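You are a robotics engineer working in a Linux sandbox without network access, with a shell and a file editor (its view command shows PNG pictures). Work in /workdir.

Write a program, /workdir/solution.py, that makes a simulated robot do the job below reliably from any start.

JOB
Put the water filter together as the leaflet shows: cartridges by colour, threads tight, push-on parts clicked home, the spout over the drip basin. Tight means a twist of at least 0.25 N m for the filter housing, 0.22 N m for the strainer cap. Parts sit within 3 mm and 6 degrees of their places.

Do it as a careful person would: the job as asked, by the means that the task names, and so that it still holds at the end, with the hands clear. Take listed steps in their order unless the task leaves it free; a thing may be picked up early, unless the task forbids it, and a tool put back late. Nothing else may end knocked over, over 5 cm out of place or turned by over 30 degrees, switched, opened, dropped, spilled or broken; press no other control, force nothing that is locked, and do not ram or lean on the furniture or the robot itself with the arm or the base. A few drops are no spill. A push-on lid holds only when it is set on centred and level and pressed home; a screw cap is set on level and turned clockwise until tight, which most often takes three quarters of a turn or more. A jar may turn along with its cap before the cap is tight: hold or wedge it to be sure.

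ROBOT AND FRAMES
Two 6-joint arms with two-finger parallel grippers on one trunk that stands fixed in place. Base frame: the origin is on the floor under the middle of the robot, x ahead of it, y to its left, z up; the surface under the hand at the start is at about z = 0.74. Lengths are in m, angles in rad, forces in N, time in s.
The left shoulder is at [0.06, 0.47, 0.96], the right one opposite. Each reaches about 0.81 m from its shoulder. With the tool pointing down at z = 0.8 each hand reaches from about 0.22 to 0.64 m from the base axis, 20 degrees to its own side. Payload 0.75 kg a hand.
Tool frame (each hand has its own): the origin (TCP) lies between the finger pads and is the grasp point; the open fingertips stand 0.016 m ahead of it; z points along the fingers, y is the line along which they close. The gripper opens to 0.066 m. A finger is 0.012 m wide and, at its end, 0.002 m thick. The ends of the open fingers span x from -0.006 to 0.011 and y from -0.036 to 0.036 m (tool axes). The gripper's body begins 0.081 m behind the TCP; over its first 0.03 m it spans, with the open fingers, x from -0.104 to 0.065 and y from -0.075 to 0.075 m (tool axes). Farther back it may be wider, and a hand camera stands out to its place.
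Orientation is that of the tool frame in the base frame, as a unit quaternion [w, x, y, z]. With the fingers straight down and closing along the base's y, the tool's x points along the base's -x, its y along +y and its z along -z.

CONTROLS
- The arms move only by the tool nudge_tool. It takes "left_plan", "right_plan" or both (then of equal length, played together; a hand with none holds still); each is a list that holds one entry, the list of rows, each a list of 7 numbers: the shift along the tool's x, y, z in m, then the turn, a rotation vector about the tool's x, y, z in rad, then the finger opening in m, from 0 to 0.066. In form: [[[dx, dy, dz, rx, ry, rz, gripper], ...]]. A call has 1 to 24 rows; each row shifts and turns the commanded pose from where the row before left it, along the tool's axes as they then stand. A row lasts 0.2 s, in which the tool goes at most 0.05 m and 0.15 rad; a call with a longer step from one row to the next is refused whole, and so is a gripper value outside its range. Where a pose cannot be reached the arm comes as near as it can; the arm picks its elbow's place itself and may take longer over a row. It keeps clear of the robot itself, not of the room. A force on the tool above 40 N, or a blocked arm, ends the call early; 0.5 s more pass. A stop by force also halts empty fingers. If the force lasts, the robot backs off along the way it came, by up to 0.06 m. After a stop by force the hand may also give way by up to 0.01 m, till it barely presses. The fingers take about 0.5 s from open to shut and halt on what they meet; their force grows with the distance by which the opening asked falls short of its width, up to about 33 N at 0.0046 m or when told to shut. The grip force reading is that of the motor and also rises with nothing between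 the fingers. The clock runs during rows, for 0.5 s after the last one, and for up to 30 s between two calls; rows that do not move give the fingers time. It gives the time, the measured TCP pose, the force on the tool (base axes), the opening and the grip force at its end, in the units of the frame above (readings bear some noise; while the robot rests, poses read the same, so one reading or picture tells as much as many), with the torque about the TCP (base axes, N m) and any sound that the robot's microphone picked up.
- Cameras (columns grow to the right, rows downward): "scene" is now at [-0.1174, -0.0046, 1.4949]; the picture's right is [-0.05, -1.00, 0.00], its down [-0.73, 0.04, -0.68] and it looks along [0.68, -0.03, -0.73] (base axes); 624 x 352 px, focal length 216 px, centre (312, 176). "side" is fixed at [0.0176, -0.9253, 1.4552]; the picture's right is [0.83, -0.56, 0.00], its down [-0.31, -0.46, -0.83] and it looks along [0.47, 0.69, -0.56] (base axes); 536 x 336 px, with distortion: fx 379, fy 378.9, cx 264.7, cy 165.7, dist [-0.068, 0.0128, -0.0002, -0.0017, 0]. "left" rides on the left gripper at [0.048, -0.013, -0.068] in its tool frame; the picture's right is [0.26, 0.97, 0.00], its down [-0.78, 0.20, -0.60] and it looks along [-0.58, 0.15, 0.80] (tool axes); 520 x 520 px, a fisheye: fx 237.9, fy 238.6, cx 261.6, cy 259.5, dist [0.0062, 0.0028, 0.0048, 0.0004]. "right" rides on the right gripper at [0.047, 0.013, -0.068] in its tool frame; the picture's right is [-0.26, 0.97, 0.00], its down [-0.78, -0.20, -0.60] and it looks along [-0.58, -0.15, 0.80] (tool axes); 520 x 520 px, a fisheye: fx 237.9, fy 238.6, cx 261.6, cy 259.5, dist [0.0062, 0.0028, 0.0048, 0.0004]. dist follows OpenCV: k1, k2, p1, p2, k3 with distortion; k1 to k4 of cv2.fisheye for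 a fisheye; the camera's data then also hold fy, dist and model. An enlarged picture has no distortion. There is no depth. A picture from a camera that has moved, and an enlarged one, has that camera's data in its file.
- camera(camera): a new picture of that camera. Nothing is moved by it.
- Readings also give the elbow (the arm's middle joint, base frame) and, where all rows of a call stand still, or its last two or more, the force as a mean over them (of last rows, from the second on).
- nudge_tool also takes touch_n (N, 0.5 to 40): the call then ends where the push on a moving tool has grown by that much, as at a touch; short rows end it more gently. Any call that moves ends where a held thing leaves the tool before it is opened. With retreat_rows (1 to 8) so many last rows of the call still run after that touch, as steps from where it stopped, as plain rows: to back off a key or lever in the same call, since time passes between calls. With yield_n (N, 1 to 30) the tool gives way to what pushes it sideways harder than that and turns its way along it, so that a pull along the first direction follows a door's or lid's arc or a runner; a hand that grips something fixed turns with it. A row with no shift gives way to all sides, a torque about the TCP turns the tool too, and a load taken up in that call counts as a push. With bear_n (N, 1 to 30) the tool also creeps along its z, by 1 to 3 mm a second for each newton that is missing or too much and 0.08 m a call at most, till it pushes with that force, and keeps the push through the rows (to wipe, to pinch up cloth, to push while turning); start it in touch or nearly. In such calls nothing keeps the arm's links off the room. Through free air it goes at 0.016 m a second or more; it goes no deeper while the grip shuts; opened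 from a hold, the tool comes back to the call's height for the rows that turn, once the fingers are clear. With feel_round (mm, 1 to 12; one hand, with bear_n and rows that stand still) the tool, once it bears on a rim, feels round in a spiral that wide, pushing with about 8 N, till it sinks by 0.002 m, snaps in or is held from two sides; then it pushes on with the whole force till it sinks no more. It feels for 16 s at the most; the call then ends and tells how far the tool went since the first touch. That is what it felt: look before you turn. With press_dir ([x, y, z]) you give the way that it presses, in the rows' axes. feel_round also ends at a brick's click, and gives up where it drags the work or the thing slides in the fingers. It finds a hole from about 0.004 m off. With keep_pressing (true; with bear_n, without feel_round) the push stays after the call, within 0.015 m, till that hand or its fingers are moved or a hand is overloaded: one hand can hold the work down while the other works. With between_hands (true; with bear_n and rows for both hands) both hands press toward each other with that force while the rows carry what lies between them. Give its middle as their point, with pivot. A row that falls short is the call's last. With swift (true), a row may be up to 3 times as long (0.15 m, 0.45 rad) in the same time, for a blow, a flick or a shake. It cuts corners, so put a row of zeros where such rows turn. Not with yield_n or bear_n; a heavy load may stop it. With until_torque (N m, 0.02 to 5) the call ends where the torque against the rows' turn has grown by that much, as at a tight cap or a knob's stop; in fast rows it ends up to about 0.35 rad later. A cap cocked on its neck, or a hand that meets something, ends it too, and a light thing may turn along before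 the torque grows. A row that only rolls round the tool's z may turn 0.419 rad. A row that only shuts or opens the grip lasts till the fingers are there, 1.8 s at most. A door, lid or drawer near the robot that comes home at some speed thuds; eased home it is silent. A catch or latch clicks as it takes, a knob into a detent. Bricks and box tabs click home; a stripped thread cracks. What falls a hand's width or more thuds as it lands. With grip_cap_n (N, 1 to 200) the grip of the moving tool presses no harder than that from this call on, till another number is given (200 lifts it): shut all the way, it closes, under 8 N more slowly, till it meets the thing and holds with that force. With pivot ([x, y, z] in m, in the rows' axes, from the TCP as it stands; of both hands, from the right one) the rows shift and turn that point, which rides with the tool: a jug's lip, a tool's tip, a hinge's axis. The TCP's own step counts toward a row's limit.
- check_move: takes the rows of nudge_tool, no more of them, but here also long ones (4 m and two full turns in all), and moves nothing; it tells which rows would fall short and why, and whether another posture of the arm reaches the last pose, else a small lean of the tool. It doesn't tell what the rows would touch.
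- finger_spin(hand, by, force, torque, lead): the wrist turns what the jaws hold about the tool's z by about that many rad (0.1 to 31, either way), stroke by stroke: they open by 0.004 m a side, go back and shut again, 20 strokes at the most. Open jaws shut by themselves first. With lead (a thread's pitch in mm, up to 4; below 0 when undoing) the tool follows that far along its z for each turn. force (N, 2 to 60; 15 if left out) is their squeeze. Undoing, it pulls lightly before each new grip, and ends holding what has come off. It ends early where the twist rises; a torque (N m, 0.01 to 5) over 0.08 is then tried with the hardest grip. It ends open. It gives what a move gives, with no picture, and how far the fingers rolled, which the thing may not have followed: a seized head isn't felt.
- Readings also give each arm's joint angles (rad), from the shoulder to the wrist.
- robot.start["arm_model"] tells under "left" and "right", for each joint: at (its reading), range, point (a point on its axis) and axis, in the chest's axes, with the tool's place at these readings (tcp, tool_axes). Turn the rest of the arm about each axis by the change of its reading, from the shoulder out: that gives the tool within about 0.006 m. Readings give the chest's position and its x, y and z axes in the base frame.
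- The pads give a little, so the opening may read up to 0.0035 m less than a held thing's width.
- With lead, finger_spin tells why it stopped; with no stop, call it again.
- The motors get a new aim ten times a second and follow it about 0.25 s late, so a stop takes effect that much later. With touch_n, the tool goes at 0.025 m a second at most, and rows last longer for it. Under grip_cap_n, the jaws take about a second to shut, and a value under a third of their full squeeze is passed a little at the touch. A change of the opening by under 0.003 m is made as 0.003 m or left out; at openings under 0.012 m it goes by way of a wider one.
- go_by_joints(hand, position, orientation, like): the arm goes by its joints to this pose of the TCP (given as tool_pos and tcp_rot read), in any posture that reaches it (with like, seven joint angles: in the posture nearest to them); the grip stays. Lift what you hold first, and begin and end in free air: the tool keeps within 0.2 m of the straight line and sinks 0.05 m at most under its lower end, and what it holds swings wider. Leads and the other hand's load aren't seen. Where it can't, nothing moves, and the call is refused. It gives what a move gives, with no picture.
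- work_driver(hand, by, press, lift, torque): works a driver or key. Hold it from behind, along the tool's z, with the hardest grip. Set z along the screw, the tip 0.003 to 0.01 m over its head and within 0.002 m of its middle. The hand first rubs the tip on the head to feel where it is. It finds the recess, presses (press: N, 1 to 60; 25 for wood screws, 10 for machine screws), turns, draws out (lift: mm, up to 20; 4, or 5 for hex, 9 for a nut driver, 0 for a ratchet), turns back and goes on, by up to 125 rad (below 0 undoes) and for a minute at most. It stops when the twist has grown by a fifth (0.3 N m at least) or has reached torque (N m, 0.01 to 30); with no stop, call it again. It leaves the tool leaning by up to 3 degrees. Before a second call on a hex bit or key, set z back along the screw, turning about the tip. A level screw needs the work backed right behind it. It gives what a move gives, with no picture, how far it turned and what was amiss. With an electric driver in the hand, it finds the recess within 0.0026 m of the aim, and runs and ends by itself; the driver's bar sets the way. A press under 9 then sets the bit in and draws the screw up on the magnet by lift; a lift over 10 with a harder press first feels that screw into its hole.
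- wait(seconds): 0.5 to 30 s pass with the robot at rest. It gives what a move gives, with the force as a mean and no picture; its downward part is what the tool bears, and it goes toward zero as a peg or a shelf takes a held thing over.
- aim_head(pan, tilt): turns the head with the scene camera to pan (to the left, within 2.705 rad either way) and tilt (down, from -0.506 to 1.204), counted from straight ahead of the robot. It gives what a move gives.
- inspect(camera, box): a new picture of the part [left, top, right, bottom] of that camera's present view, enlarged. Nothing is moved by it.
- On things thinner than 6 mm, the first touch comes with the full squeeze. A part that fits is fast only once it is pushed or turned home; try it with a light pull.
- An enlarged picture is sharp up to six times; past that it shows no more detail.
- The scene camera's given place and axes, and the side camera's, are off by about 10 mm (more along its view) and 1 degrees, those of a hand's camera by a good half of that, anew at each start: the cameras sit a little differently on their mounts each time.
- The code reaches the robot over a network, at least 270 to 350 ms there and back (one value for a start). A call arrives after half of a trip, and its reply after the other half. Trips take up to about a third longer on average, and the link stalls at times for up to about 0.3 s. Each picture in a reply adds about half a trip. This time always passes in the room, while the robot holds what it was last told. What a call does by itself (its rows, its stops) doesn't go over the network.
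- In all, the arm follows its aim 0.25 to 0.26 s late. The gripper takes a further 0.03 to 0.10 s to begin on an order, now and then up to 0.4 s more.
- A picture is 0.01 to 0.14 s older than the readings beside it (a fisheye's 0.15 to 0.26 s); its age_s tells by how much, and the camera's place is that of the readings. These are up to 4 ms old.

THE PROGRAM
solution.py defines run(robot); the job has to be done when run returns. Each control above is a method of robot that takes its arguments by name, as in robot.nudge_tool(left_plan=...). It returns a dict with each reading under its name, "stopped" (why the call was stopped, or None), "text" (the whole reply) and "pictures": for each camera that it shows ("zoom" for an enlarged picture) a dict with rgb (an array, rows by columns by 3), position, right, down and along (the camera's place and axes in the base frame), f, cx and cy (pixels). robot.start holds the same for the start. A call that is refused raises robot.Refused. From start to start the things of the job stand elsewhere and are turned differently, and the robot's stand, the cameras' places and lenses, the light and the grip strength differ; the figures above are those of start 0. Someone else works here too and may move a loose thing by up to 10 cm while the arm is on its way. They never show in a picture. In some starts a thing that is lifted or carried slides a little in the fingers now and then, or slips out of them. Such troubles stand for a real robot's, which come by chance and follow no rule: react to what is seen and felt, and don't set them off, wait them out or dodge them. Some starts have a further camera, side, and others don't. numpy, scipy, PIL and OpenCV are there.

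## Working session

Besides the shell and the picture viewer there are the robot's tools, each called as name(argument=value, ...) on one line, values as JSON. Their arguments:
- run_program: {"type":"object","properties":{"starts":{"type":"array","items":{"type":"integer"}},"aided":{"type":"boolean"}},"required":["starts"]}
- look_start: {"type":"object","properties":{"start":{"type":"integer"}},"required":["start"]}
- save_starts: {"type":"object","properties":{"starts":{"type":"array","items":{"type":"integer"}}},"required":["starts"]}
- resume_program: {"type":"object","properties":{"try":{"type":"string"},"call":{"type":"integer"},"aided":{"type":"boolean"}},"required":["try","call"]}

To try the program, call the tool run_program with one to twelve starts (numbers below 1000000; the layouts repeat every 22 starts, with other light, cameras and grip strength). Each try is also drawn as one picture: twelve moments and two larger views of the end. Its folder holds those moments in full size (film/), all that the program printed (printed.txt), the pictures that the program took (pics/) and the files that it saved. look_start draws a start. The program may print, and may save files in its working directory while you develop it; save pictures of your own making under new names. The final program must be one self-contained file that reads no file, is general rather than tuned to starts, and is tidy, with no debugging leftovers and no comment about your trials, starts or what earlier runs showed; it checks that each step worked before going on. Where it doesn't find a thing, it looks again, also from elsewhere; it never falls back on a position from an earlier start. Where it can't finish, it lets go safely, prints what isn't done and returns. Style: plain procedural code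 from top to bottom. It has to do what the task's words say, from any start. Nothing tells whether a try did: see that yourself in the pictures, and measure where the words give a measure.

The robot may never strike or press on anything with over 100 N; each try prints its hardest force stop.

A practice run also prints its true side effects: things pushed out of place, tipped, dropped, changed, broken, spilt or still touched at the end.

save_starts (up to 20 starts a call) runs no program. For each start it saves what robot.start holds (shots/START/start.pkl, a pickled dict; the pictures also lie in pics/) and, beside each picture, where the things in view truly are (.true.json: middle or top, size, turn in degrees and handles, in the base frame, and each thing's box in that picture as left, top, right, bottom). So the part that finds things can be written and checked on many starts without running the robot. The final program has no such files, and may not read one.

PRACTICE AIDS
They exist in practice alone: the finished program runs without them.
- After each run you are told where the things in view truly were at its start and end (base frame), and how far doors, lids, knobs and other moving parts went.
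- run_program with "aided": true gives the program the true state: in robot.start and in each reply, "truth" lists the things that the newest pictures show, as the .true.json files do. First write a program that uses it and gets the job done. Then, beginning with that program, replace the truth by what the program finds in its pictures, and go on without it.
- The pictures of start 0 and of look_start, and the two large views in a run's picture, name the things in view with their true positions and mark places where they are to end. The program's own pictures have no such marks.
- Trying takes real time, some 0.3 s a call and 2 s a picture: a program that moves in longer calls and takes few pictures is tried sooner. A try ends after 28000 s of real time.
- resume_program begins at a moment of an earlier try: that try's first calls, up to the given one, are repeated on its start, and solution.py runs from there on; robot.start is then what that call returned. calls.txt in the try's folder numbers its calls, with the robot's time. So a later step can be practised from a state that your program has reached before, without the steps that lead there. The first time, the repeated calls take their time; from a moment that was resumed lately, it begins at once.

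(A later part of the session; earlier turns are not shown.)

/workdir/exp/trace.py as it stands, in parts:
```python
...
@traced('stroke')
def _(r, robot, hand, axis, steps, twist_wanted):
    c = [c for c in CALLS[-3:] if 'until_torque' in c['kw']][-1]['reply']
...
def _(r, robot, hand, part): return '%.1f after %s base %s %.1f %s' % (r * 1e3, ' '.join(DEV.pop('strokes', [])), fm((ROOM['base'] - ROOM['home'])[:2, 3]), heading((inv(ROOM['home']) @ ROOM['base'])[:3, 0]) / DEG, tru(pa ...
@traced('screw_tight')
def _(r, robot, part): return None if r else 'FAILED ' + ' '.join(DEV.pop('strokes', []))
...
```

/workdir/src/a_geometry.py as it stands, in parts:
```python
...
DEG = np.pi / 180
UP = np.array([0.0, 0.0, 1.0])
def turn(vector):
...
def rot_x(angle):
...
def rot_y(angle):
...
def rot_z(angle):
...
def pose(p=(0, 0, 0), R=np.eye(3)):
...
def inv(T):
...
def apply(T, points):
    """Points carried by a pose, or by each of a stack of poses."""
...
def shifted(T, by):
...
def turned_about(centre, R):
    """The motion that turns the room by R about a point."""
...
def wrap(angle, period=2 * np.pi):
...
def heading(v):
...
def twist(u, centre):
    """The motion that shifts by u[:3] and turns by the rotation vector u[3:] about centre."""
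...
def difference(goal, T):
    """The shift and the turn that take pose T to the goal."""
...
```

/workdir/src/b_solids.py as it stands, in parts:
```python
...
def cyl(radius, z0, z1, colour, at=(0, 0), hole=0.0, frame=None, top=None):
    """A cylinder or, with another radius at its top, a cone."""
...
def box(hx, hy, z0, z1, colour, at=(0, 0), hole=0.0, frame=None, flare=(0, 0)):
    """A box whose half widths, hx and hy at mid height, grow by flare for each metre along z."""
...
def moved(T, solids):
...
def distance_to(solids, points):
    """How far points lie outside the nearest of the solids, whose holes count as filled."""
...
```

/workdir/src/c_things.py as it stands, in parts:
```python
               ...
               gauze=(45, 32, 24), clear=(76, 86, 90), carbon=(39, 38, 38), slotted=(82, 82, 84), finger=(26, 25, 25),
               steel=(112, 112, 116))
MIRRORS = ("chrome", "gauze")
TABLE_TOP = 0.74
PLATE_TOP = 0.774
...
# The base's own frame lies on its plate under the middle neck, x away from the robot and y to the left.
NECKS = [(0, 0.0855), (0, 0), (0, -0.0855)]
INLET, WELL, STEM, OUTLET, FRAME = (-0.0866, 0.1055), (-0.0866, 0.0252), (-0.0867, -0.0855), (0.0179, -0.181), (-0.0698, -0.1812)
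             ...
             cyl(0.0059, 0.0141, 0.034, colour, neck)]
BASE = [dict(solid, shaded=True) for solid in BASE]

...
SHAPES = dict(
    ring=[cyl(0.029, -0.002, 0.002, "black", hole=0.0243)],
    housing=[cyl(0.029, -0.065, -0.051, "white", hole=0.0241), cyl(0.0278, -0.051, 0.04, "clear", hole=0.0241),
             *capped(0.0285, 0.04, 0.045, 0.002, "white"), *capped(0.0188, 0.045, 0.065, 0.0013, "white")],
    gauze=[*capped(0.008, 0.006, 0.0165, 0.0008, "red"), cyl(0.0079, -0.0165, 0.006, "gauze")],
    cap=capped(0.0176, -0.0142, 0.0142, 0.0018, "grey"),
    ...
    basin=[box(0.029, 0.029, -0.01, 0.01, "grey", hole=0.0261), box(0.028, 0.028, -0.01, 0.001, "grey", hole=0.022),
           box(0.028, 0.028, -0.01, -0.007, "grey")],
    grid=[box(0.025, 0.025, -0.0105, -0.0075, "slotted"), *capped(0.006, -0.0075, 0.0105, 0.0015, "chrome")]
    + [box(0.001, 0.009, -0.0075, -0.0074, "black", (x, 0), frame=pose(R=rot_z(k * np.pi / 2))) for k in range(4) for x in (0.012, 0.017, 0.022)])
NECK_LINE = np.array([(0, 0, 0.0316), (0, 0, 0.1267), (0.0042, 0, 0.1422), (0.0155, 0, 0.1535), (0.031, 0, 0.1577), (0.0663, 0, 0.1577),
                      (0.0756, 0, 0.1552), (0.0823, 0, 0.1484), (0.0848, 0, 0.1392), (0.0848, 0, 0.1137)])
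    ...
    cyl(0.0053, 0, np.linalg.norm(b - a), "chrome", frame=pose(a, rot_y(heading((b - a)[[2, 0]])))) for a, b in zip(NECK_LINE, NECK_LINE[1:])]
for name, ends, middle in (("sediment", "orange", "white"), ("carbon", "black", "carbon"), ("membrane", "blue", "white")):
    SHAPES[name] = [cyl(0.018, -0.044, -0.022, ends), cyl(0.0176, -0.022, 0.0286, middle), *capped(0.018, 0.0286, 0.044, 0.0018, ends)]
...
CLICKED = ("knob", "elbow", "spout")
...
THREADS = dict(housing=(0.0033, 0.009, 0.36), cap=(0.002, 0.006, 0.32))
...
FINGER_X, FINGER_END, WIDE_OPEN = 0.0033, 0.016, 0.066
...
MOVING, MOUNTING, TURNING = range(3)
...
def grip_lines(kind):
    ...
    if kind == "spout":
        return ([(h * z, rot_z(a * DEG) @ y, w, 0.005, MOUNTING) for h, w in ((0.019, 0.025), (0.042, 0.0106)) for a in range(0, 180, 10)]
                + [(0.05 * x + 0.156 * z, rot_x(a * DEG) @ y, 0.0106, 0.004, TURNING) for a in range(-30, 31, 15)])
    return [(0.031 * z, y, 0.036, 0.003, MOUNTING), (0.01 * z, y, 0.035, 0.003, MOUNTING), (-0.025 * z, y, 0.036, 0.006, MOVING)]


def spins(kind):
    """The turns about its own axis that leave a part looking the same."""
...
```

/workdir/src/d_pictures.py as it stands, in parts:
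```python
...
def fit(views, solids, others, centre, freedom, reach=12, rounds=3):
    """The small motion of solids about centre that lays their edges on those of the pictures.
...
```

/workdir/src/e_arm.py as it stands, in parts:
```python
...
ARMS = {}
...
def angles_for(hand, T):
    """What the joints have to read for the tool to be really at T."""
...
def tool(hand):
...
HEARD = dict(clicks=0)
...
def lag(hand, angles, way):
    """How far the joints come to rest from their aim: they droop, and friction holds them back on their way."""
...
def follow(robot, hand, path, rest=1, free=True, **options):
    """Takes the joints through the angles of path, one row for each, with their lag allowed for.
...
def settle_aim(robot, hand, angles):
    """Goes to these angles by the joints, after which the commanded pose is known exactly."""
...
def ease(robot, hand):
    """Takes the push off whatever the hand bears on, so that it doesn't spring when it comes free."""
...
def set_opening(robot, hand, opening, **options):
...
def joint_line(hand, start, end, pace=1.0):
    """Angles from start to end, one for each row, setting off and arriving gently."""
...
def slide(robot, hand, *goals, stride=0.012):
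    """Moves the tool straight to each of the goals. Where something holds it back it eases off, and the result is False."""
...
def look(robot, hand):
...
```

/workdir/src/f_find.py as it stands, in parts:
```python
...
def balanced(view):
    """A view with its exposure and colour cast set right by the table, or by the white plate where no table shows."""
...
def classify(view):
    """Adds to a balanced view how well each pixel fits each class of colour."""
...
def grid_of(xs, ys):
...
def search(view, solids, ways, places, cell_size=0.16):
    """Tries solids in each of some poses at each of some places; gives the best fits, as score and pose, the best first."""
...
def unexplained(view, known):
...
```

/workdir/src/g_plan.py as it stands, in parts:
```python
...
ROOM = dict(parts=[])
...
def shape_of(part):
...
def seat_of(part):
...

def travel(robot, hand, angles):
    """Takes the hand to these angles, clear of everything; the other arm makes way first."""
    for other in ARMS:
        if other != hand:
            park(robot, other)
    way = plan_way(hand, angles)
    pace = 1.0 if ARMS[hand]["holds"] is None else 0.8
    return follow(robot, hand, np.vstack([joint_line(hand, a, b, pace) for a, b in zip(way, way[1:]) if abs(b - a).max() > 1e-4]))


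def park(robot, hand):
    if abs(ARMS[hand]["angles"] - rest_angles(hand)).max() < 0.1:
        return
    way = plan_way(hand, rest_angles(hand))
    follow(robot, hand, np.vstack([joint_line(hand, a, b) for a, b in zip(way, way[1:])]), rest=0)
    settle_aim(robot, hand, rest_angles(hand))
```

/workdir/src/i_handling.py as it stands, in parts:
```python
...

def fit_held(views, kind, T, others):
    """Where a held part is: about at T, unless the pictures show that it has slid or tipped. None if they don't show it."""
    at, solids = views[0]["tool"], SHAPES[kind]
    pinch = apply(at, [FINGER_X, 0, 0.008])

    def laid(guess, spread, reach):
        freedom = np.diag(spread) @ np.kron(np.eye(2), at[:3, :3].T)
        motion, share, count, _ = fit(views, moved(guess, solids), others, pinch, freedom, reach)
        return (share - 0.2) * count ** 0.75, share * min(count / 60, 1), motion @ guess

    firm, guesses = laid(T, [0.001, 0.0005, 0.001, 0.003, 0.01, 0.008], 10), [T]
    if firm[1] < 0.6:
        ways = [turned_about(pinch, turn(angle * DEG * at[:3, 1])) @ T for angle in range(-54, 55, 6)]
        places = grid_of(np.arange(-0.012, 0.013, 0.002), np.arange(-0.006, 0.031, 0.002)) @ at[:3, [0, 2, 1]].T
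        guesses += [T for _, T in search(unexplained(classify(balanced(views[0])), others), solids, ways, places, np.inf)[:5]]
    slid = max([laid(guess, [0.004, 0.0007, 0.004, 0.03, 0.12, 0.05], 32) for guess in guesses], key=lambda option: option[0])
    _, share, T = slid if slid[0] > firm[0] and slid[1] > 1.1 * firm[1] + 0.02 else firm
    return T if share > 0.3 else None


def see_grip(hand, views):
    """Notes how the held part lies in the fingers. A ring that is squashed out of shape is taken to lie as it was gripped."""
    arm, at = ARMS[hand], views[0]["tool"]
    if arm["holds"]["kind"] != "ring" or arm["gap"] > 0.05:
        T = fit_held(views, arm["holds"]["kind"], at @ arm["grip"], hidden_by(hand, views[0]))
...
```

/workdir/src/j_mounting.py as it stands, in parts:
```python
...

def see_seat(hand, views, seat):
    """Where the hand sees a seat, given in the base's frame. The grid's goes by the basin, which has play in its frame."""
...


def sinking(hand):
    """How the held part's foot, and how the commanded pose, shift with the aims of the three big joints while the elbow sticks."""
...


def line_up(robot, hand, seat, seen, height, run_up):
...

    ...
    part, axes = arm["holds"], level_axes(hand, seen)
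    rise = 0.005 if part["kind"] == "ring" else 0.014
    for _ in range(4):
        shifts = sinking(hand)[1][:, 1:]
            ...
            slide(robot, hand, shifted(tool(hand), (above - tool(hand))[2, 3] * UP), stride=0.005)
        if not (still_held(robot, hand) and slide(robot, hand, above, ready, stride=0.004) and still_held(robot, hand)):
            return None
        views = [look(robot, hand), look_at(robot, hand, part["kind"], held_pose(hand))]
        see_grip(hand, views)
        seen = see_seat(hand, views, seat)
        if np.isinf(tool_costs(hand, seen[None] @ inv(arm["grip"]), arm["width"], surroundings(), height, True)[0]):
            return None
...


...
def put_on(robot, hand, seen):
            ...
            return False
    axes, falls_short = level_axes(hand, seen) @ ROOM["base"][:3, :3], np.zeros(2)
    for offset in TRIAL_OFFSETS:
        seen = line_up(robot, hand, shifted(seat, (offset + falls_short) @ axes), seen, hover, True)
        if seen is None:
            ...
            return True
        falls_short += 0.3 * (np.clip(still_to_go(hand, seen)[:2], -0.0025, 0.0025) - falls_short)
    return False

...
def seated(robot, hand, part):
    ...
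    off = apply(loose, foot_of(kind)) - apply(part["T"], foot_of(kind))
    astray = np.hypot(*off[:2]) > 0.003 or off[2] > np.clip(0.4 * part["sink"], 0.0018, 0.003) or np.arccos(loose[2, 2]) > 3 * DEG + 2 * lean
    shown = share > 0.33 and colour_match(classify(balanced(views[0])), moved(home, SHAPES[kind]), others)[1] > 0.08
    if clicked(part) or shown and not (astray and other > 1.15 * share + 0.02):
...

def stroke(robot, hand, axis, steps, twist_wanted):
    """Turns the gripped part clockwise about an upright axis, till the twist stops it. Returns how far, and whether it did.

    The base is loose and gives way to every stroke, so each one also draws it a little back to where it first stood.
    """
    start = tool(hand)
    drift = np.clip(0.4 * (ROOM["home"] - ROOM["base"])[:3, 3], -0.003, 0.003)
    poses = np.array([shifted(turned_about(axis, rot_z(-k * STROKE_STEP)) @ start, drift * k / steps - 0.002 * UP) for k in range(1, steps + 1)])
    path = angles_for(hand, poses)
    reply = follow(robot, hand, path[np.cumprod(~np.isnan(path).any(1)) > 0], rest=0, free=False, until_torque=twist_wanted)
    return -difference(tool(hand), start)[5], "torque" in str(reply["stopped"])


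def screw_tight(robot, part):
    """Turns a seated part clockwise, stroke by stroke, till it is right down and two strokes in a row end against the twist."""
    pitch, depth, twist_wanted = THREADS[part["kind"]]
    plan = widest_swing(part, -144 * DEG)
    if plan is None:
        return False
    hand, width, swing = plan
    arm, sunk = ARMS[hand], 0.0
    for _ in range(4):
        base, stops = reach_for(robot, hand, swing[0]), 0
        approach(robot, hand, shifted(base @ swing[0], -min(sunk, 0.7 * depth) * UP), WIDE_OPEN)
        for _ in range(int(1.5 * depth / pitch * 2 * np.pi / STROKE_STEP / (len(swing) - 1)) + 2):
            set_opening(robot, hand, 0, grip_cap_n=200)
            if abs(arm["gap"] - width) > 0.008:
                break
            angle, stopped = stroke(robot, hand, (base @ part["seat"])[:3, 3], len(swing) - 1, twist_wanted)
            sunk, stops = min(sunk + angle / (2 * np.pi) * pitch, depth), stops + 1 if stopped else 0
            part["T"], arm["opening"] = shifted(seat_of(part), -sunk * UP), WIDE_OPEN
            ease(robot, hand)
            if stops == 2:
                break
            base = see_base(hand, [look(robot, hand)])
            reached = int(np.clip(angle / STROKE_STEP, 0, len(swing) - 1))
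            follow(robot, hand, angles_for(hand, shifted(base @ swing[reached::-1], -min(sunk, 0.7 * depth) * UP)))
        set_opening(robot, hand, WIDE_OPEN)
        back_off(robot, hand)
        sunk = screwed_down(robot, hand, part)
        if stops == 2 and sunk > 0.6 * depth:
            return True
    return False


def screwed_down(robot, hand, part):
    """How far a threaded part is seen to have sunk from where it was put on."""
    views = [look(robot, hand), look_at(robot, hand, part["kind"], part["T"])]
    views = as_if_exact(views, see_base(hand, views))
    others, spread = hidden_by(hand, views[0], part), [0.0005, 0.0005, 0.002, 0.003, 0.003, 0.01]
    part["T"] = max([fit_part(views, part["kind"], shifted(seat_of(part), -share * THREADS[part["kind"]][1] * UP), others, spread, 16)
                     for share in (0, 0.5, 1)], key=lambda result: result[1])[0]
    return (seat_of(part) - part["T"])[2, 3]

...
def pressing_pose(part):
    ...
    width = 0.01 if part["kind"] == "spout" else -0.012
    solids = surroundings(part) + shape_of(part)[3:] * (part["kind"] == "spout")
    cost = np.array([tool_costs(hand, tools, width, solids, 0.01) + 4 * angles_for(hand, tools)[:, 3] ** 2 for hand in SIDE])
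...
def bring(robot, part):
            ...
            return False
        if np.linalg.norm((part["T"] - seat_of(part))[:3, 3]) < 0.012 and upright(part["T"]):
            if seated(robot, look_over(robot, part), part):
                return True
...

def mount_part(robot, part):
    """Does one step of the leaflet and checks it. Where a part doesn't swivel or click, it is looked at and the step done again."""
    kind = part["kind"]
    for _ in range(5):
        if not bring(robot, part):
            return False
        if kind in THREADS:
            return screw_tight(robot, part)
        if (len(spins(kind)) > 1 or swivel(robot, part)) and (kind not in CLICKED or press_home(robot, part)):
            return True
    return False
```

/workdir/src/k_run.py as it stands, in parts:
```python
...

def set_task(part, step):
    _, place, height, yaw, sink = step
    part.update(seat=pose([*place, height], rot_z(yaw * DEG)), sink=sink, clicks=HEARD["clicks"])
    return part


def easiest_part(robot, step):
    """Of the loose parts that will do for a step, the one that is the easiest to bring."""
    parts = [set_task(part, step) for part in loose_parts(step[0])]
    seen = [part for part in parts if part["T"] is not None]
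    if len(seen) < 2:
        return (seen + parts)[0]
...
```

View /workdir/view/a.png

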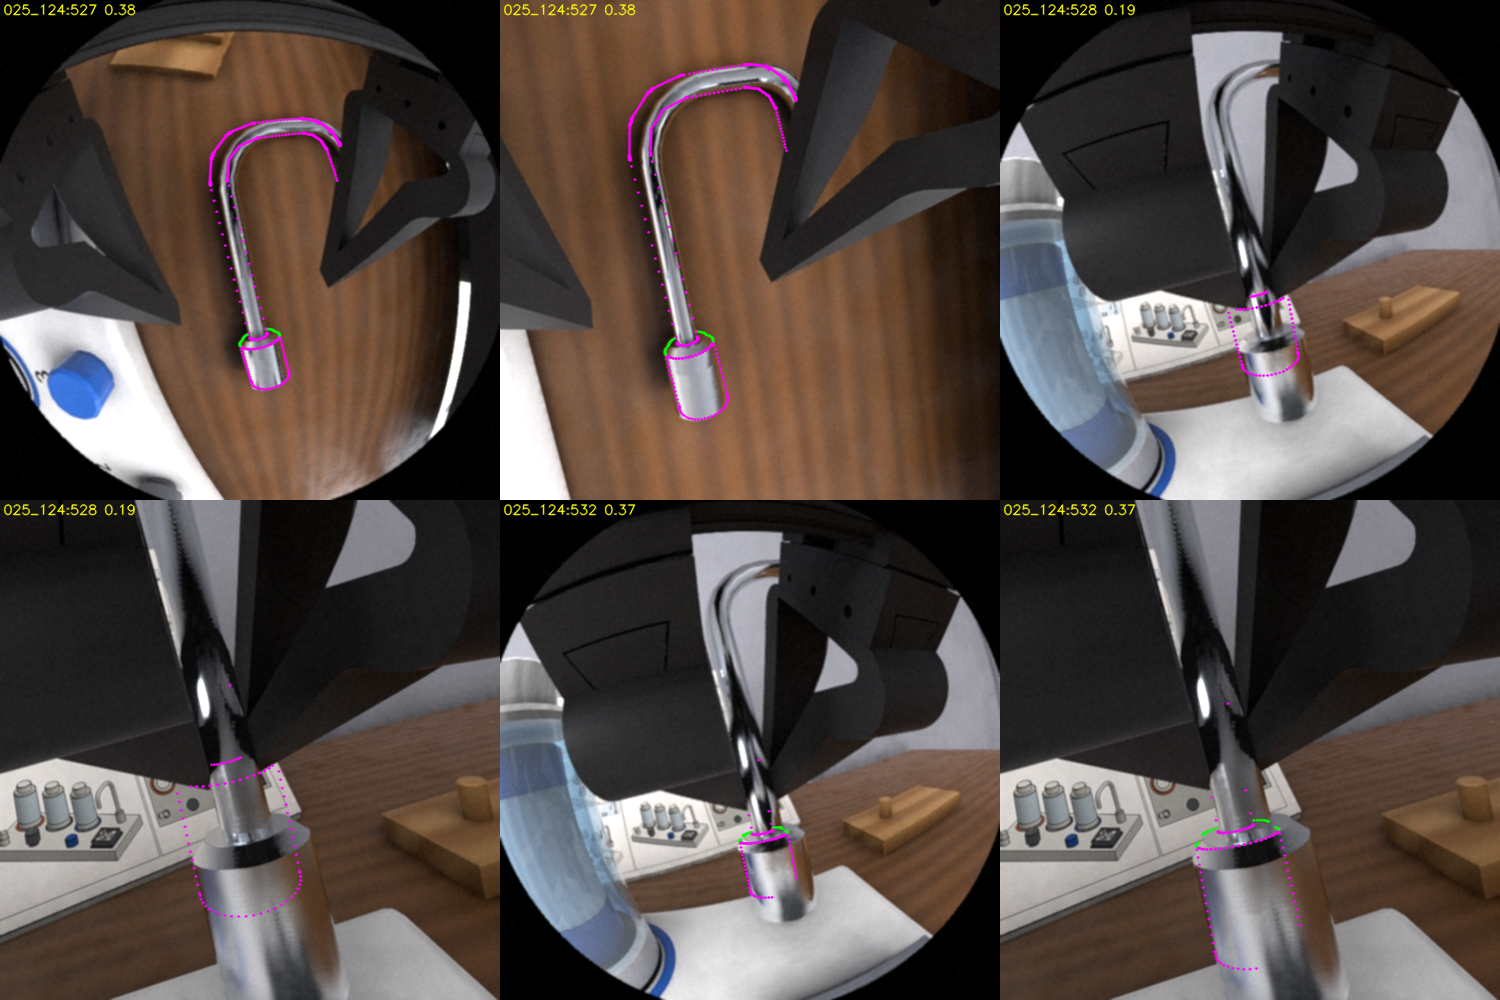

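```bash
cd /workdir; grep -h "take True\|w10" runs/025_start11[12]/log.txt | tail -4 | cut -c1-120; A=""; for s in 111 112 116; do grep "11 solids" runs/025_start$s/fitlog.txt | grep "locate/fit_part\|seated" | cut -c1-110 | awk 'NR==1 || NR==2 || NR==5'; k=$(grep "locate/fit_part: 11 solids" runs/025_start$s/fitlog.txt | tail -1 | cut -d' ' -f2); A="$A 025_$s:$k:0"; k=$(grep "seated/fit_part: 11 solids" runs/025_start$s/fitlog.txt | tail -1 | cut -d' ' -f2); B="$B 025_$s:$k:0"; done; python3 tools/showfit.py 530 3 $A $B
```

```text
[59 159s] take True gap 27.4 true 484 -515 800 t0 y-85
[84 209s] take True gap 27.7 true 468 -360 800 t0 y-85
[111 254s] take True gap 27.7 true 476 -436 799 t0 y-83
[1150 2367s] widest_swing right w10 n13 7/77..7/-25
fit 583 call 1009 locate/fit_part: 11 solids share 0.51 n 358 move [-1.9  0.9  0.8] [0.5 0.9 0.5]
fit 601 call 1028 seated/fit_part: 11 solids share 0.59 n 325 move [0.7 1.  0.9] [ 4.  -0.  -0.8]
fit 606 call 1043 seated/fit_part: 11 solids share 0.48 n 223 move [-0.6 -0.6 -0.7] [-1.1 -0.4  1.8]
fit 703 call 1115 locate/fit_part: 11 solids share 0.51 n 259 move [-0.2 -0.6  0.7] [-0.1 -0.  -0. ]
fit 737 call 1146 seated/fit_part: 11 solids share 0.51 n 268 move [1.  0.1 1.4] [ 3.5 -0.6 -0. ]
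fit 741 call 1150 seated/fit_part: 11 solids share 0.57 n 207 move [ 0.3 -0.4  0.6] [1.5 0.6 7.1]
fit 760 call 1033 locate/fit_part: 11 solids share 0.48 n 345 move [-0.3  0.3  0.5] [ 0.2 -0.2  1.1]
fit 786 call 1056 seated/fit_part: 11 solids share 0.43 n 278 move [0.4 0.9 0.9] [ 3.7  0.4 -1.7]
fit 791 call 1068 seated/fit_part: 11 solids share 0.37 n 236 move [-0.7 -0.4 -1.3] [-1.2 -0.4  2.6]
```

View /workdir/view/a.png

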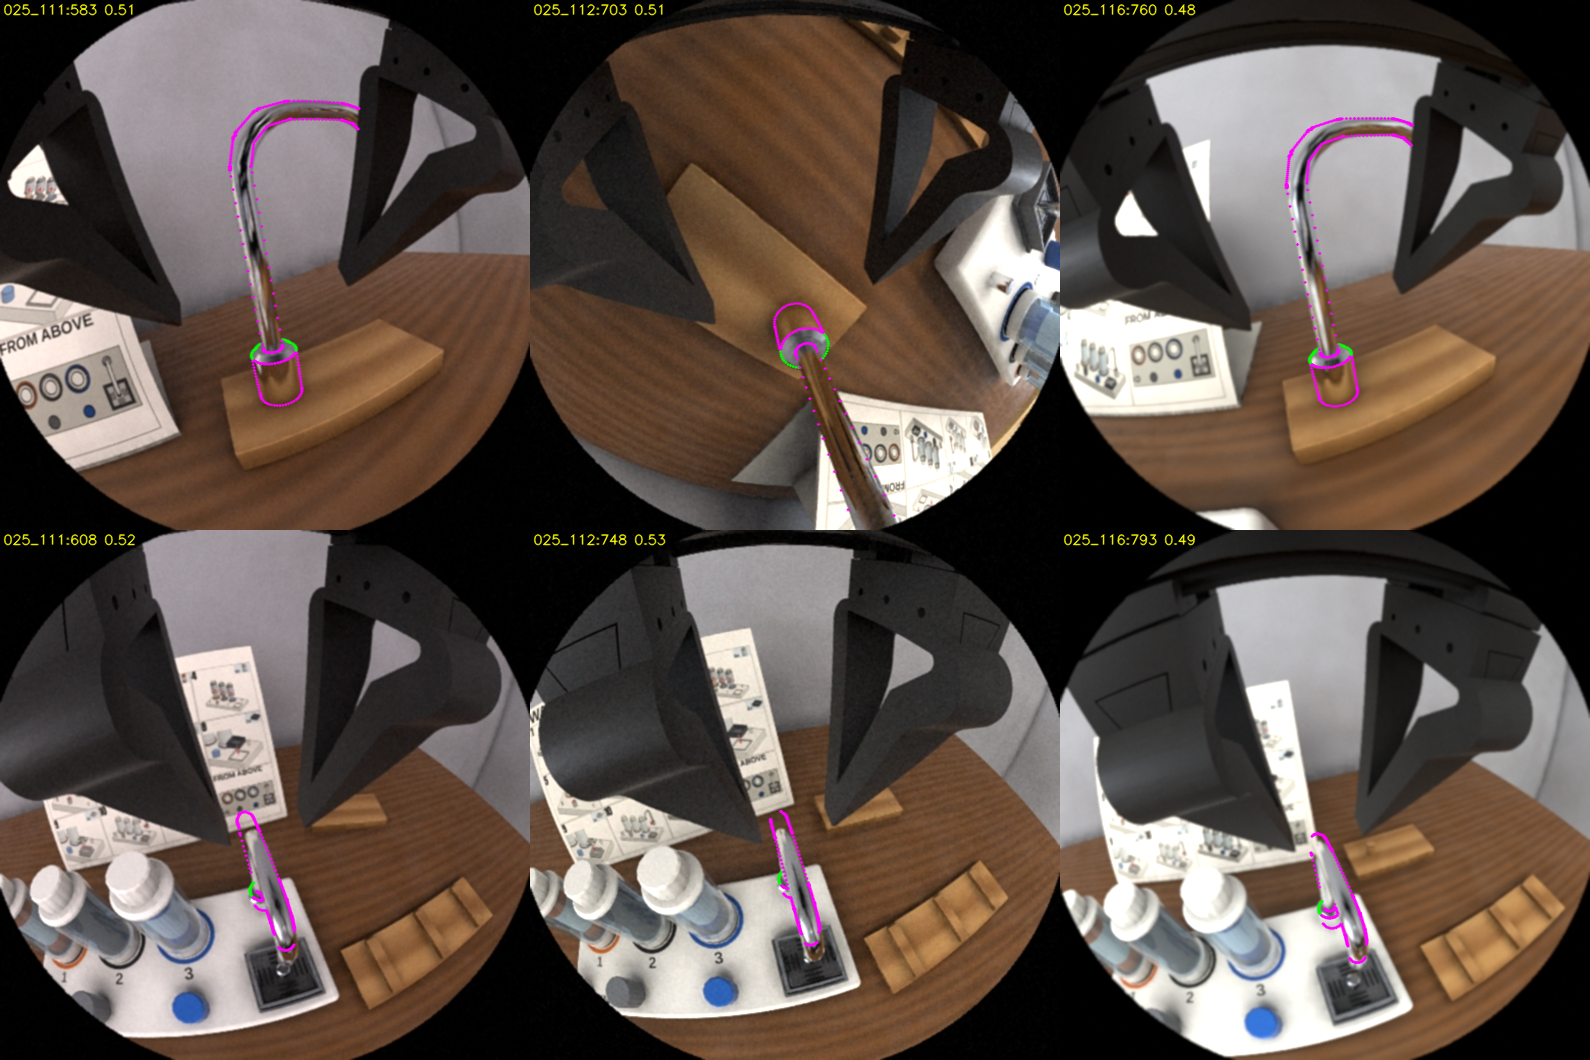

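```bash
cd /workdir; cat > tools/spoutfit.py <<'E'
exec(open('/workdir/tools/dev.py').read())
from multiprocessing import Pool
cases=[]
for r in ('025_110','025_111','025_112','025_116','025_124','023_69'):
    seen=set()
    for l in open(folder(r)+'/fitlog.txt'):
        if '11 solids' in l and ('locate/fit_part' in l or 'seated/fit_part' in l) and float(l.split('share')[1].split()[0])>0.36 and l.split()[3] not in seen:
            seen.add(l.split()[3]); F=load_fit(r,int(l.split()[1])); F['T']=F['result'][0]@F['solids'][0]['T']@inv(SHAPES['spout'][0]['T']); F['name']=r+':'+l.split()[1]; cases.append(F)
print(len(cases),[c['name'] for c in cases])
def shape(p):
    r,H,R1,reach,R2,tip,ch,bev,rc=p/1e3
    a=np.linspace(0,np.pi/2,4)
    line=[(0,0,z) for z in np.linspace(ch+bev,H-R1,5)[:-1]]+[(R1*(1-np.cos(t)),0,H-R1+R1*np.sin(t)) for t in a]+[(reach-R2+R2*np.sin(t),0,H-R2+R2*np.cos(t)) for t in a]+[(reach,0,tip)]
    line=np.array(line)
    return [cyl(rc,0,ch,'chrome',hole=.006),cyl(rc,ch,ch+bev,'steel',top=rc-bev)]+[cyl(r,0,np.linalg.norm(b-a),'chrome',frame=pose(a,rot_y(heading((b-a)[[2,0]])))) for a,b in zip(line,line[1:])]
def one(a):
    p,i=a; c=cases[i]
    m,share,n,_=fit(c['views'],moved(c['T'],shape(p)),c['others'],c['T'][:3,3],np.diag([.0015,.0015,.001,.02,.02,.04]),12)
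    return share,m@c['T']
if __name__=='__main__':
    p=np.array([4.6,157.4,31,85.5,19,113.7,29.1,2.5,12.5]); steps=np.array([.3,1,3,1,3,2,.6,.5,.2])
    for rnd in range(3):
        with Pool(4) as P:
            ev=lambda p:P.map(one,[(p,i) for i in range(len(cases))])
            res=ev(p); best=np.mean([s for s,_ in res]); print(rnd,p,round(best,3),np.round([s for s,_ in res],2),flush=True)
            for k in range(len(p)):
                for sg in (1,-1):
                    moved_=False
                    while True:
                        q=p.copy(); q[k]+=sg*steps[k]; r=ev(q); s=np.mean([s for s,_ in r])
                        if s>best+.001: p,best,res,moved_=q,s,r,True
                        else: break
                    if moved_: break
        for c,(_,T) in zip(cases,res): c['T']=T
        steps*=.7
    print(p,best)
E
nproc; time python3 tools/spoutfit.py
```

```text
2
14 ['025_110:4738', '025_111:583', '025_111:601', '025_111:606', '025_112:703', '025_112:737', '025_112:741', '025_112:746', '025_116:760', '025_116:786', '025_116:791', '025_124:278', '025_124:527', '023_69:444']
0 [  4.6 157.4  31.   85.5  19.  113.7  29.1   2.5  12.5] 0.486 [0.5  0.5  0.56 0.56 0.46 0.45 0.55 0.54 0.47 0.43 0.46 0.48 0.48 0.36]
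1 [  4.6 156.4  31.   85.5  22.  113.7  29.1   2.5  12.7] 0.498 [0.5  0.51 0.56 0.58 0.47 0.45 0.59 0.54 0.48 0.43 0.5  0.5  0.52 0.35]
2 [  4.6 155.7  35.2  85.5  22.  113.7  29.1   2.5  12.7] 0.511 [0.5  0.51 0.58 0.62 0.47 0.45 0.62 0.56 0.48 0.45 0.56 0.51 0.52 0.32]
[  4.6 155.7  35.2  85.5  22.  113.7  29.1   2.5  12.7] 0.5108034675143929
real	0m47.375s
user	1m25.701s
sys	0m0.961s
```

```bash
cd /workdir; cat > /tmp/e1.py <<'E'
exec(open('/workdir/tools/ed.py').read())
between('NECKS = [(0, 0.0855)','BASE = [dict(solid, shaded','''NECKS = [(0, 0.085), (0, 0), (0, -0.085)]
INLET, WELL, STEM, OUTLET, FRAME = (-0.086, 0.105), (-0.086, 0.025), (-0.086, -0.085), (0.0179, -0.18), (-0.0695, -0.18)
BASE = [box(0.0781, 0.1766, TABLE_TOP - PLATE_TOP, 0, "white", (-0.0353, -0.0463)),
        cyl(0.0046, 0, 0.0156, "grey", INLET), cyl(0.0124, 0, 0.0216, "grey", WELL, 0.0088),
        cyl(0.004, 0, 0.013, "chrome", STEM), cyl(0.004, 0.013, 0.014, "steel", STEM, top=0.003),
        cyl(0.0068, 0, 0.0188, "chrome", OUTLET), cyl(0.0068, 0.0188, 0.02, "steel", OUTLET, top=0.0056),
        box(0.0331, 0.0331, 0, 0.004, "grey", FRAME, 0.03)]
for neck, colour in zip(NECKS, ("orange", "black", "blue")):
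    BASE += [cyl(0.0358, 0, 0.0002, colour, neck, 0.0305), cyl(0.0232, 0, 0.014, "grey", neck), cyl(0.0059, 0.014, 0.0338, colour, neck)]
''')
between('NECK_LINE = np.array','for name, ends, middle in','''BEND = np.linspace(0, np.pi / 2, 4)
NECK_LINE = np.array([(0, 0, z) for z in (0.0316, 0.054, 0.076, 0.098)]
                     + [(0.035 - 0.035 * np.cos(a), 0, 0.121 + 0.035 * np.sin(a)) for a in BEND]
                     + [(0.0635 + 0.022 * np.sin(a), 0, 0.134 + 0.022 * np.cos(a)) for a in BEND] + [(0.0855, 0, 0.1137)])
SHAPES["spout"] = [cyl(0.0126, 0, 0.0291, "chrome", hole=0.006), cyl(0.0126, 0.0291, 0.0316, "steel", top=0.0101)]
for start, end in zip(NECK_LINE, NECK_LINE[1:]):
    SHAPES["spout"].append(cyl(0.0046, 0, np.linalg.norm(end - start), "chrome", frame=pose(start, rot_y(heading((end - start)[[2, 0]])))))
''')
sub('((0.019, 0.025), (0.042, 0.0106))','((0.019, 0.025), (0.048, 0.009))')
sub('(0.05 * x + 0.156 * z, rot_x(a * DEG) @ y, 0.0106, 0.004, TURNING)','(0.05 * x + 0.155 * z, rot_x(a * DEG) @ y, 0.009, 0.004, TURNING)')
sub('shape_of(part)[3:] * (part','shape_of(part)[6:] * (part')
sub('box(0.028, 0.028, -0.01, -0.007, "grey")]','box(0.028, 0.028, -0.01, -0.007, "sunk")]')
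sub('steel=(112, 112, 116))','steel=(112, 112, 116), sunk=(60, 60, 62))')

redef('fit_held','''
def fit_held(views, kind, T, others):
    """Where a held part is: about at T, unless the pictures show that it has slid or tipped. None if they don't show it."""
    at, solids = views[0]["tool"], SHAPES[kind]
    pinch = apply(at, [FINGER_X, 0, 0.008])
    pads = apply(at, [(FINGER_X + x, 0, z) for x in (-0.005, 0, 0.005) for z in (-0.008, -0.002, 0.004, 0.01, 0.015)])

    def laid(guess, spread, reach):
        freedom = np.diag(spread) @ np.kron(np.eye(2), at[:3, :3].T)
        motion, share, count, _ = fit(views, moved(guess, solids), others, pinch, freedom, reach)
        share *= distance_to(moved(motion @ guess, solids), pads).min() < 0.001
        return (share - 0.2) * count ** 0.75, share * min(count / 60, 1), motion @ guess

    firm, guesses = laid(T, [0.001, 0.0005, 0.001, 0.003, 0.01, 0.008], 10), [T]
    if firm[1] < 0.6:
        ways = [turned_about(pinch, turn(angle * DEG * at[:3, 1])) @ T for angle in range(-54, 55, 6)]
        places = grid_of(np.arange(-0.012, 0.013, 0.002), np.arange(-0.006, 0.031, 0.002)) @ at[:3, [0, 2, 1]].T
        places = places[distance_to(moved(T, solids), pads - places[:, None]).min(1) < 0.002]
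        guesses += [T for _, T in search(unexplained(classify(balanced(views[0])), others), solids, ways, places, np.inf)[:5]]
        guesses += [T @ pose(along * UP) for along in np.arange(-0.024, 0.013, 0.006) if kind == "spout"]
    slid = max([laid(guess, [0.004, 0.0007, 0.004, 0.03, 0.12, 0.05], 32) for guess in guesses], key=lambda option: option[0])
    _, share, T = slid if slid[0] > firm[0] and slid[1] > 1.1 * firm[1] + 0.02 else firm
    return T if share > 0.3 else None
''')

between('def see_seat(','def sinking(','')
sub('''        seen = see_seat(hand, views, seat)
''','''        seen = see_base(hand, views) @ seat
''')
sub('''        if not (still_held(robot, hand) and slide(robot, hand, above, ready, stride=0.004) and still_held(robot, hand)):
            return None
''','''        held_back = not (still_held(robot, hand) and slide(robot, hand, above, ready, stride=0.004))
        if not still_held(robot, hand) or held_back and attempt == 3:
            return None
''')
sub('''    rise = 0.005 if part["kind"] == "ring" else 0.014
    for _ in range(4):''','''    rise = 0.005 if part["kind"] == "ring" else 0.014
    for attempt in range(4):''')
sub('''    axes, falls_short = level_axes(hand, seen) @ ROOM["base"][:3, :3], np.zeros(2)
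''','''    axes = level_axes(hand, seen) @ ROOM["base"][:3, :3]
''')
sub('shifted(seat, (offset + falls_short) @ axes)','shifted(seat, offset @ axes)')
sub('''        falls_short += 0.3 * (np.clip(still_to_go(hand, seen)[:2], -0.0025, 0.0025) - falls_short)
''','')
sub('''    astray = np.hypot(*off[:2]) > 0.003 or off[2] > np.clip(0.4 * part["sink"], 0.0018, 0.003) or np.arccos(loose[2, 2]) > 3 * DEG + 2 * lean
''','''    astray = (np.hypot(*off[:2]) > 0.003 or off[2] > np.clip(0.4 * part["sink"], 0.0018, 0.003)
              or np.arccos(loose[2, 2]) > 3 * DEG + 2 * lean)
''')
redef('set_task','''
def set_task(part, step):
    """Notes where on the base a part is to go. The grid's place goes by the basin, which has play in its frame."""
    kind, place, height, yaw, sink = step
    part.update(seat=pose([*place, height], rot_z(yaw * DEG)), sink=sink, clicks=HEARD["clicks"])
    if kind == "grid":
        basin = inv(ROOM["base"]) @ next(other["T"] for other in ROOM["parts"] if other["kind"] == "basin")
        play = np.clip(basin[:2, 3] - place, -0.0007, 0.0007)
        part["seat"] = pose([*(place + play), height], rot_z(np.clip(wrap(heading(basin[:3, 0]), np.pi / 2), -1.5 * DEG, 1.5 * DEG)))
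    return part
''')
redef('travel','''
def travel(robot, hand, angles):
    """Takes the hand to these angles, clear of everything; the other arm makes way first.

    Over many calls the commanded pose drifts from the noted aim; where the arm shows that, the aim is set anew.
    """
    for other in ARMS:
        if other != hand:
            park(robot, other)
    arm, way = ARMS[hand], plan_way(hand, angles)
    pace, bias = 1.0 if arm["holds"] is None else 0.8, arm["bias"]
    reply = follow(robot, hand, np.vstack([joint_line(hand, a, b, pace) for a, b in zip(way, way[1:]) if abs(b - a).max() > 1e-4]))
    if not reply["stopped"] and abs(arm["angles"] - angles + bias).max() > 0.035:
        settle_aim(robot, hand, angles - lag(hand, angles, 0))
''')
redef('stroke','''
def stroke(robot, hand, axis, steps, twist_wanted):
    """Grips a part and turns it clockwise about an upright axis, till the twist stops it. Returns how far, and whether it did.

    The hand bears down a little, so that the part stays on its thread. The base is loose and gives way to every stroke,
    so each one also draws it a little back to where it first stood.
    """
    height = tool(hand)[2, 3]
    set_opening(robot, hand, 0, grip_cap_n=200)
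    if ARMS[hand]["gap"] < 0.027:
        return 0.0, False
    start = shifted(tool(hand), (min(height - tool(hand)[2, 3], 0) - 0.003) * UP)
    drift = np.clip(0.4 * (ROOM["home"] - ROOM["base"])[:3, 3], -0.003, 0.003)
    poses = [shifted(turned_about(axis, rot_z(-k * STROKE_STEP)) @ start, drift * k / steps) for k in range(steps + 1)]
    path = angles_for(hand, np.array(poses))
    reply = follow(robot, hand, path[np.cumprod(~np.isnan(path).any(1)) > 0], rest=0, free=False, until_torque=twist_wanted)
    return -difference(tool(hand), start)[5], "torque" in str(reply["stopped"])
''')
E
python3 /tmp/e1.py; grep -n "travel(robot" src/*.py | grep -v "^\S*\s*travel\|def "; cat tools/strokes.py; sed -n '/housing/p' runs/025_start113/log.txt | tail -5 | cut -c1-200; grep screwed_down runs/025_start113/log.txt | cut -c1-260
```

```text
exec(open('/workdir/tools/dev.py').read())
# strokes.py RUN from to name: each stroke: tool at start and end relative to the true part
C=pickle.load(open(folder(sys.argv[1])+'/calls.pkl','rb'))
for i,c in enumerate(C):
    if int(sys.argv[2])<=c['n']<=int(sys.argv[3]) and 'until_torque' in c['kw']:
        h='left' if 'left_plan' in c['kw'] else 'right'; r=c['reply']; b=C[i-1]['reply']; p=np.array(r[h+'_tool_pos'])
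        t=[]
        for q in (b,r):
            ts=[t for t in q.get('truth') or [] if sys.argv[4] in t['name']]
            t.append(min(ts,key=lambda t:np.linalg.norm(t['centre']-p+[0,0,.06])) if ts else None)
        f=lambda v,k=1e3:' '.join('%4.0f'%x for x in np.ravel(v)*k)
        print(c['n'],'tcp',f(b[h+'_tool_pos']),'>',f(p),'gap %.1f>%.1f'%(b[h+'_finger_gap']*1e3,r[h+'_finger_gap']*1e3),'F',f(r[h+'_ft_force'],1),'|',*['%s t%d y%d'%(f(x['centre']),x['tilt'],x['yaw']) if x else '-' for x in t],'STOP' if r['stopped'] else '')
[383 800s] mount_part housing True =====
[383 800s] plan_grip housing (485 466 770)t89 left w38 44/106 via None c4.2
[383 800s] plan_grip housing (392 414 770)t90 left w38 45/94 via None c4.3
[383 800s] plan_grip housing (485 466 770)t89 left w38 44/106 via None c4.2
[714 1572s] mount_part housing False =====
[383 800s] screwed_down 8.5 after 103:4 104:12 104:0 104:7 104:9 104:16 104:9 104:7 104:8 104:6 37!:-37 1!:-69 base (1.1 0.4) -0.3 true 560 29 843 t0 y142
[486 1041s] screwed_down 6.8 after 126:11 127:19 127:21 127:18 127:16 127:18 127:16 127:16 127:15 127:9 127:18 127:15 127:24 base (0.2 0.6) -0.1 true 561 114 843 t0 y-103
[562 1216s] screwed_down 6.8 after 127:14 127:17 128:17 127:16 127:11 127:15 127:12 127:16 127:16 127:16 127:19 127:16 127:22 base (0.2 0.6) -0.1 true 561 115 843 t0 y35
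[638 1392s] screwed_down 7.0 after 127:12 128:12 128:10 128:12 127:16 128:7 127:17 127:18 127:11 128:17 128:7 128:18 128:18 base (0.2 1.0) -0.0 true 561 114 843 t0 y166
[714 1572s] screwed_down 6.8 after 128:14 127:19 128:14 128:15 128:14 128:18 128:16 128:19 128:15 127:13 128:19 127:19 127:12 base (0.4 0.9) -0.1 true 561 115 843 t0 y-63
```

```bash
cd /workdir; cat > /tmp/e2.py <<'E'
exec(open('/workdir/tools/ed.py').read())
redef('stroke','''
def stroke(robot, hand, axis, height, steps, twist_wanted):
    """Turns the gripped part clockwise about an upright axis, till the twist stops it. Returns how far, and whether it did.

    The tool is aimed a little below the height at which it came, so that the part stays on its thread. The base is loose
    and gives way to every stroke, so each one also draws it a little back to where it first stood.
    """
    start = shifted(tool(hand), (min(height - tool(hand)[2, 3], 0) - 0.003) * UP)
    drift = np.clip(0.4 * (ROOM["home"] - ROOM["base"])[:3, 3], -0.003, 0.003)
    poses = [shifted(turned_about(axis, rot_z(-k * STROKE_STEP)) @ start, drift * k / steps) for k in range(steps + 1)]
    path = angles_for(hand, np.array(poses))
    reply = follow(robot, hand, path[np.cumprod(~np.isnan(path).any(1)) > 0], rest=0, free=False, until_torque=twist_wanted)
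    return -difference(tool(hand), start)[5], "torque" in str(reply["stopped"])
''')
redef('screw_tight','''
def screw_tight(robot, part):
    """Turns a seated part clockwise, stroke by stroke, till it is right down and two strokes in a row end against the twist.

    A part that is right down and still turns freely has missed its thread; it then counts as not put on.
    """
    pitch, depth, twist_wanted = THREADS[part["kind"]]
    plan = widest_swing(part, -144 * DEG)
    if plan is None:
        return False
    hand, width, swing = plan
    arm, steps, sunk, turned, ever_stopped = ARMS[hand], len(swing) - 1, 0.0, 0.0, False
    for share in (1, 0.85, 0.85, 0.85):
        base, stops = reach_for(robot, hand, swing[0]), 0
        approach(robot, hand, shifted(base @ swing[0], -min(sunk, 0.7 * depth) * UP), WIDE_OPEN)
        for _ in range(int((1.3 * depth - sunk) / pitch * 2 * np.pi / STROKE_STEP / steps) + 2):
            height = tool(hand)[2, 3]
            set_opening(robot, hand, 0, grip_cap_n=200)
            if abs(arm["gap"] - width) > 0.008:
                break
            angle, stopped = stroke(robot, hand, (base @ part["seat"])[:3, 3], height, steps, share * twist_wanted)
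            turned, stops, ever_stopped = turned + angle, stops + 1 if stopped else 0, ever_stopped or stopped
            sunk = min(sunk + angle / (2 * np.pi) * pitch, depth)
            part["T"], arm["opening"] = shifted(seat_of(part), -sunk * UP), WIDE_OPEN
            ease(robot, hand)
            if stops == 2:
                break
            base = see_base(hand, [look(robot, hand)])
            reached = int(np.clip(angle / STROKE_STEP, 0, steps))
            follow(robot, hand, angles_for(hand, shifted(base @ swing[reached::-1], -min(sunk, 0.7 * depth) * UP)))
        set_opening(robot, hand, WIDE_OPEN)
        back_off(robot, hand)
        sunk = screwed_down(robot, hand, part)
        if sunk > 0.6 * depth and stops == 2:
            return True
        if sunk > 0.6 * depth and not ever_stopped and turned / (2 * np.pi) * pitch > 1.9 * depth:
            part["on"] = False
            break
    return False
''')
sub('''        if np.linalg.norm((part["T"] - seat_of(part))[:3, 3]) < 0.012 and upright(part["T"]):
''','''        off = (part["T"] - seat_of(part))[:3, 3]
        if np.linalg.norm(off) < 0.012 and off[2] > -0.0035 and upright(part["T"]):
''')
redef('mount_part','''
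def mount_part(robot, part):
    """Does one step of the leaflet and checks it. Where a part doesn't screw down, swivel or click, the step is done again."""
    kind = part["kind"]
    for _ in range(5):
        if not bring(robot, part):
            return False
        if kind in THREADS:
            tight = screw_tight(robot, part)
            if tight or part["on"]:
                return tight
        elif (len(spins(kind)) > 1 or swivel(robot, part)) and (kind not in CLICKED or press_home(robot, part)):
            return True
    return False
''')
sub("def _(r, robot, hand, axis, steps, twist_wanted):","def _(r, robot, hand, *a):",'/workdir/exp/trace.py')
E
python3 /tmp/e2.py; cat tools/griptest.py; cat tools/seattest.py | head -30
```

```text
# griptest.py kinds|all [part/2] : replay fit_held on stored cases
exec(open('/workdir/tools/dev.py').read())
import collections,time
S=pickle.load(open('/workdir/view/see_grip.pkl','rb'))
tilt=lambda T:np.degrees(np.arccos(min(1,T[2,2])))
_fit=fit; RES=[]
def fit(*a,**k):
    r=_fit(*a,**k); RES.append(r); return r
def views_of(s): return [dict(make_view(load_pic(pic_of(s['run'],v['tag'].split('_')[0]))),**v) for v in s['views']]
cnt=collections.Counter(); stats=collections.defaultdict(list)
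for i,s in enumerate(S):
    if s['truth'] is None or not(sys.argv[1]=='all' or s['kind'] in sys.argv[1].split(',')): continue
    tt=s['truth']['tilt']; odd=abs(tilt(s['T'])-tt)>8
    cnt[s['kind'],s['run'],odd]+=1
    if cnt[s['kind'],s['run'],odd]>(3 if s['kind'] in('gauze','elbow','housing') or odd else 1) and i!=159: continue
    RES.clear(); T=fit_held(views_of(s),s['kind'],s['T'],s['others']); Tn=s['T'] if T is None else T
    err=abs(tilt(Tn)-tt)
    if not odd: stats[s['kind']].append((s['fits'][0][0],RES[0][1],RES[0][2]/s['fits'][0][1],err))
    if err>4 or odd or T is None: print(i,s['run'],s['n'],s['kind'],'true',tt,'prior %.0f'%tilt(s['T']),'got %s'%('None' if T is None else '%.0f'%tilt(T)),' '.join('%.2f/%d'%r[1:3] for r in RES),'BAD' if err>4 else '')
for k,v in stats.items(): v=np.array(v); print(k,len(v),'old share %.2f new %.2f (min %.2f) count x%.2f tilt err %.1f'%(v[:,0].mean(),v[:,1].mean(),v[:,1].min(),v[:,2].mean(),v[:,3].mean()))
exec(open('/workdir/tools/dev.py').read())
import collections
S=pickle.load(open('/workdir/view/seated.pkl','rb'))
def views_of(s): return [dict(make_view(load_pic(pic_of(s['run'],v['tag'].split('_')[0]))),**v) for v in s['views']]
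good=collections.defaultdict(list)
for i,s in enumerate(S):
    t=s['truth']; kind=s['kind']; views=views_of(s); T=s['T']
    ok=t is not None and t['tilt']<6 and np.hypot(*(np.array(t['centre'])-T[:3,3])[:2])<0.016 and (kind=='spout' or abs(t['centre'][2]-T[2,3])<0.0035)
    lean=0.03 if kind not in('ring','housing','cap','basin','grid') else 0.003
    home,share=fit_part(views,kind,T,s['others'],[0.0007,0.0007,0.001,lean,lean,0.1],12)
    loose,other=fit_part(views,kind,T,s['others'],[0.004,0.004,0.004,0.12,0.12,0.1],32)
    m=colour_match(classify(balanced(views[0])),moved(home,SHAPES[kind]),s['others'])
    if ok: good[kind].append((share,other,*m))
    else: print(i,s['run'],s['n'],kind,t and (np.round((np.array(t['centre'])-T[:3,3])*1e3),t['tilt']),'old %.2f share %.2f other %.2f colour %.2f %.2f'%(s['fits'][0][0],share,other,*m))
for k,v in good.items(): v=np.array(v); print(k,len(v),'min',v.min(0).round(2),'median',np.median(v,0).round(2))
```

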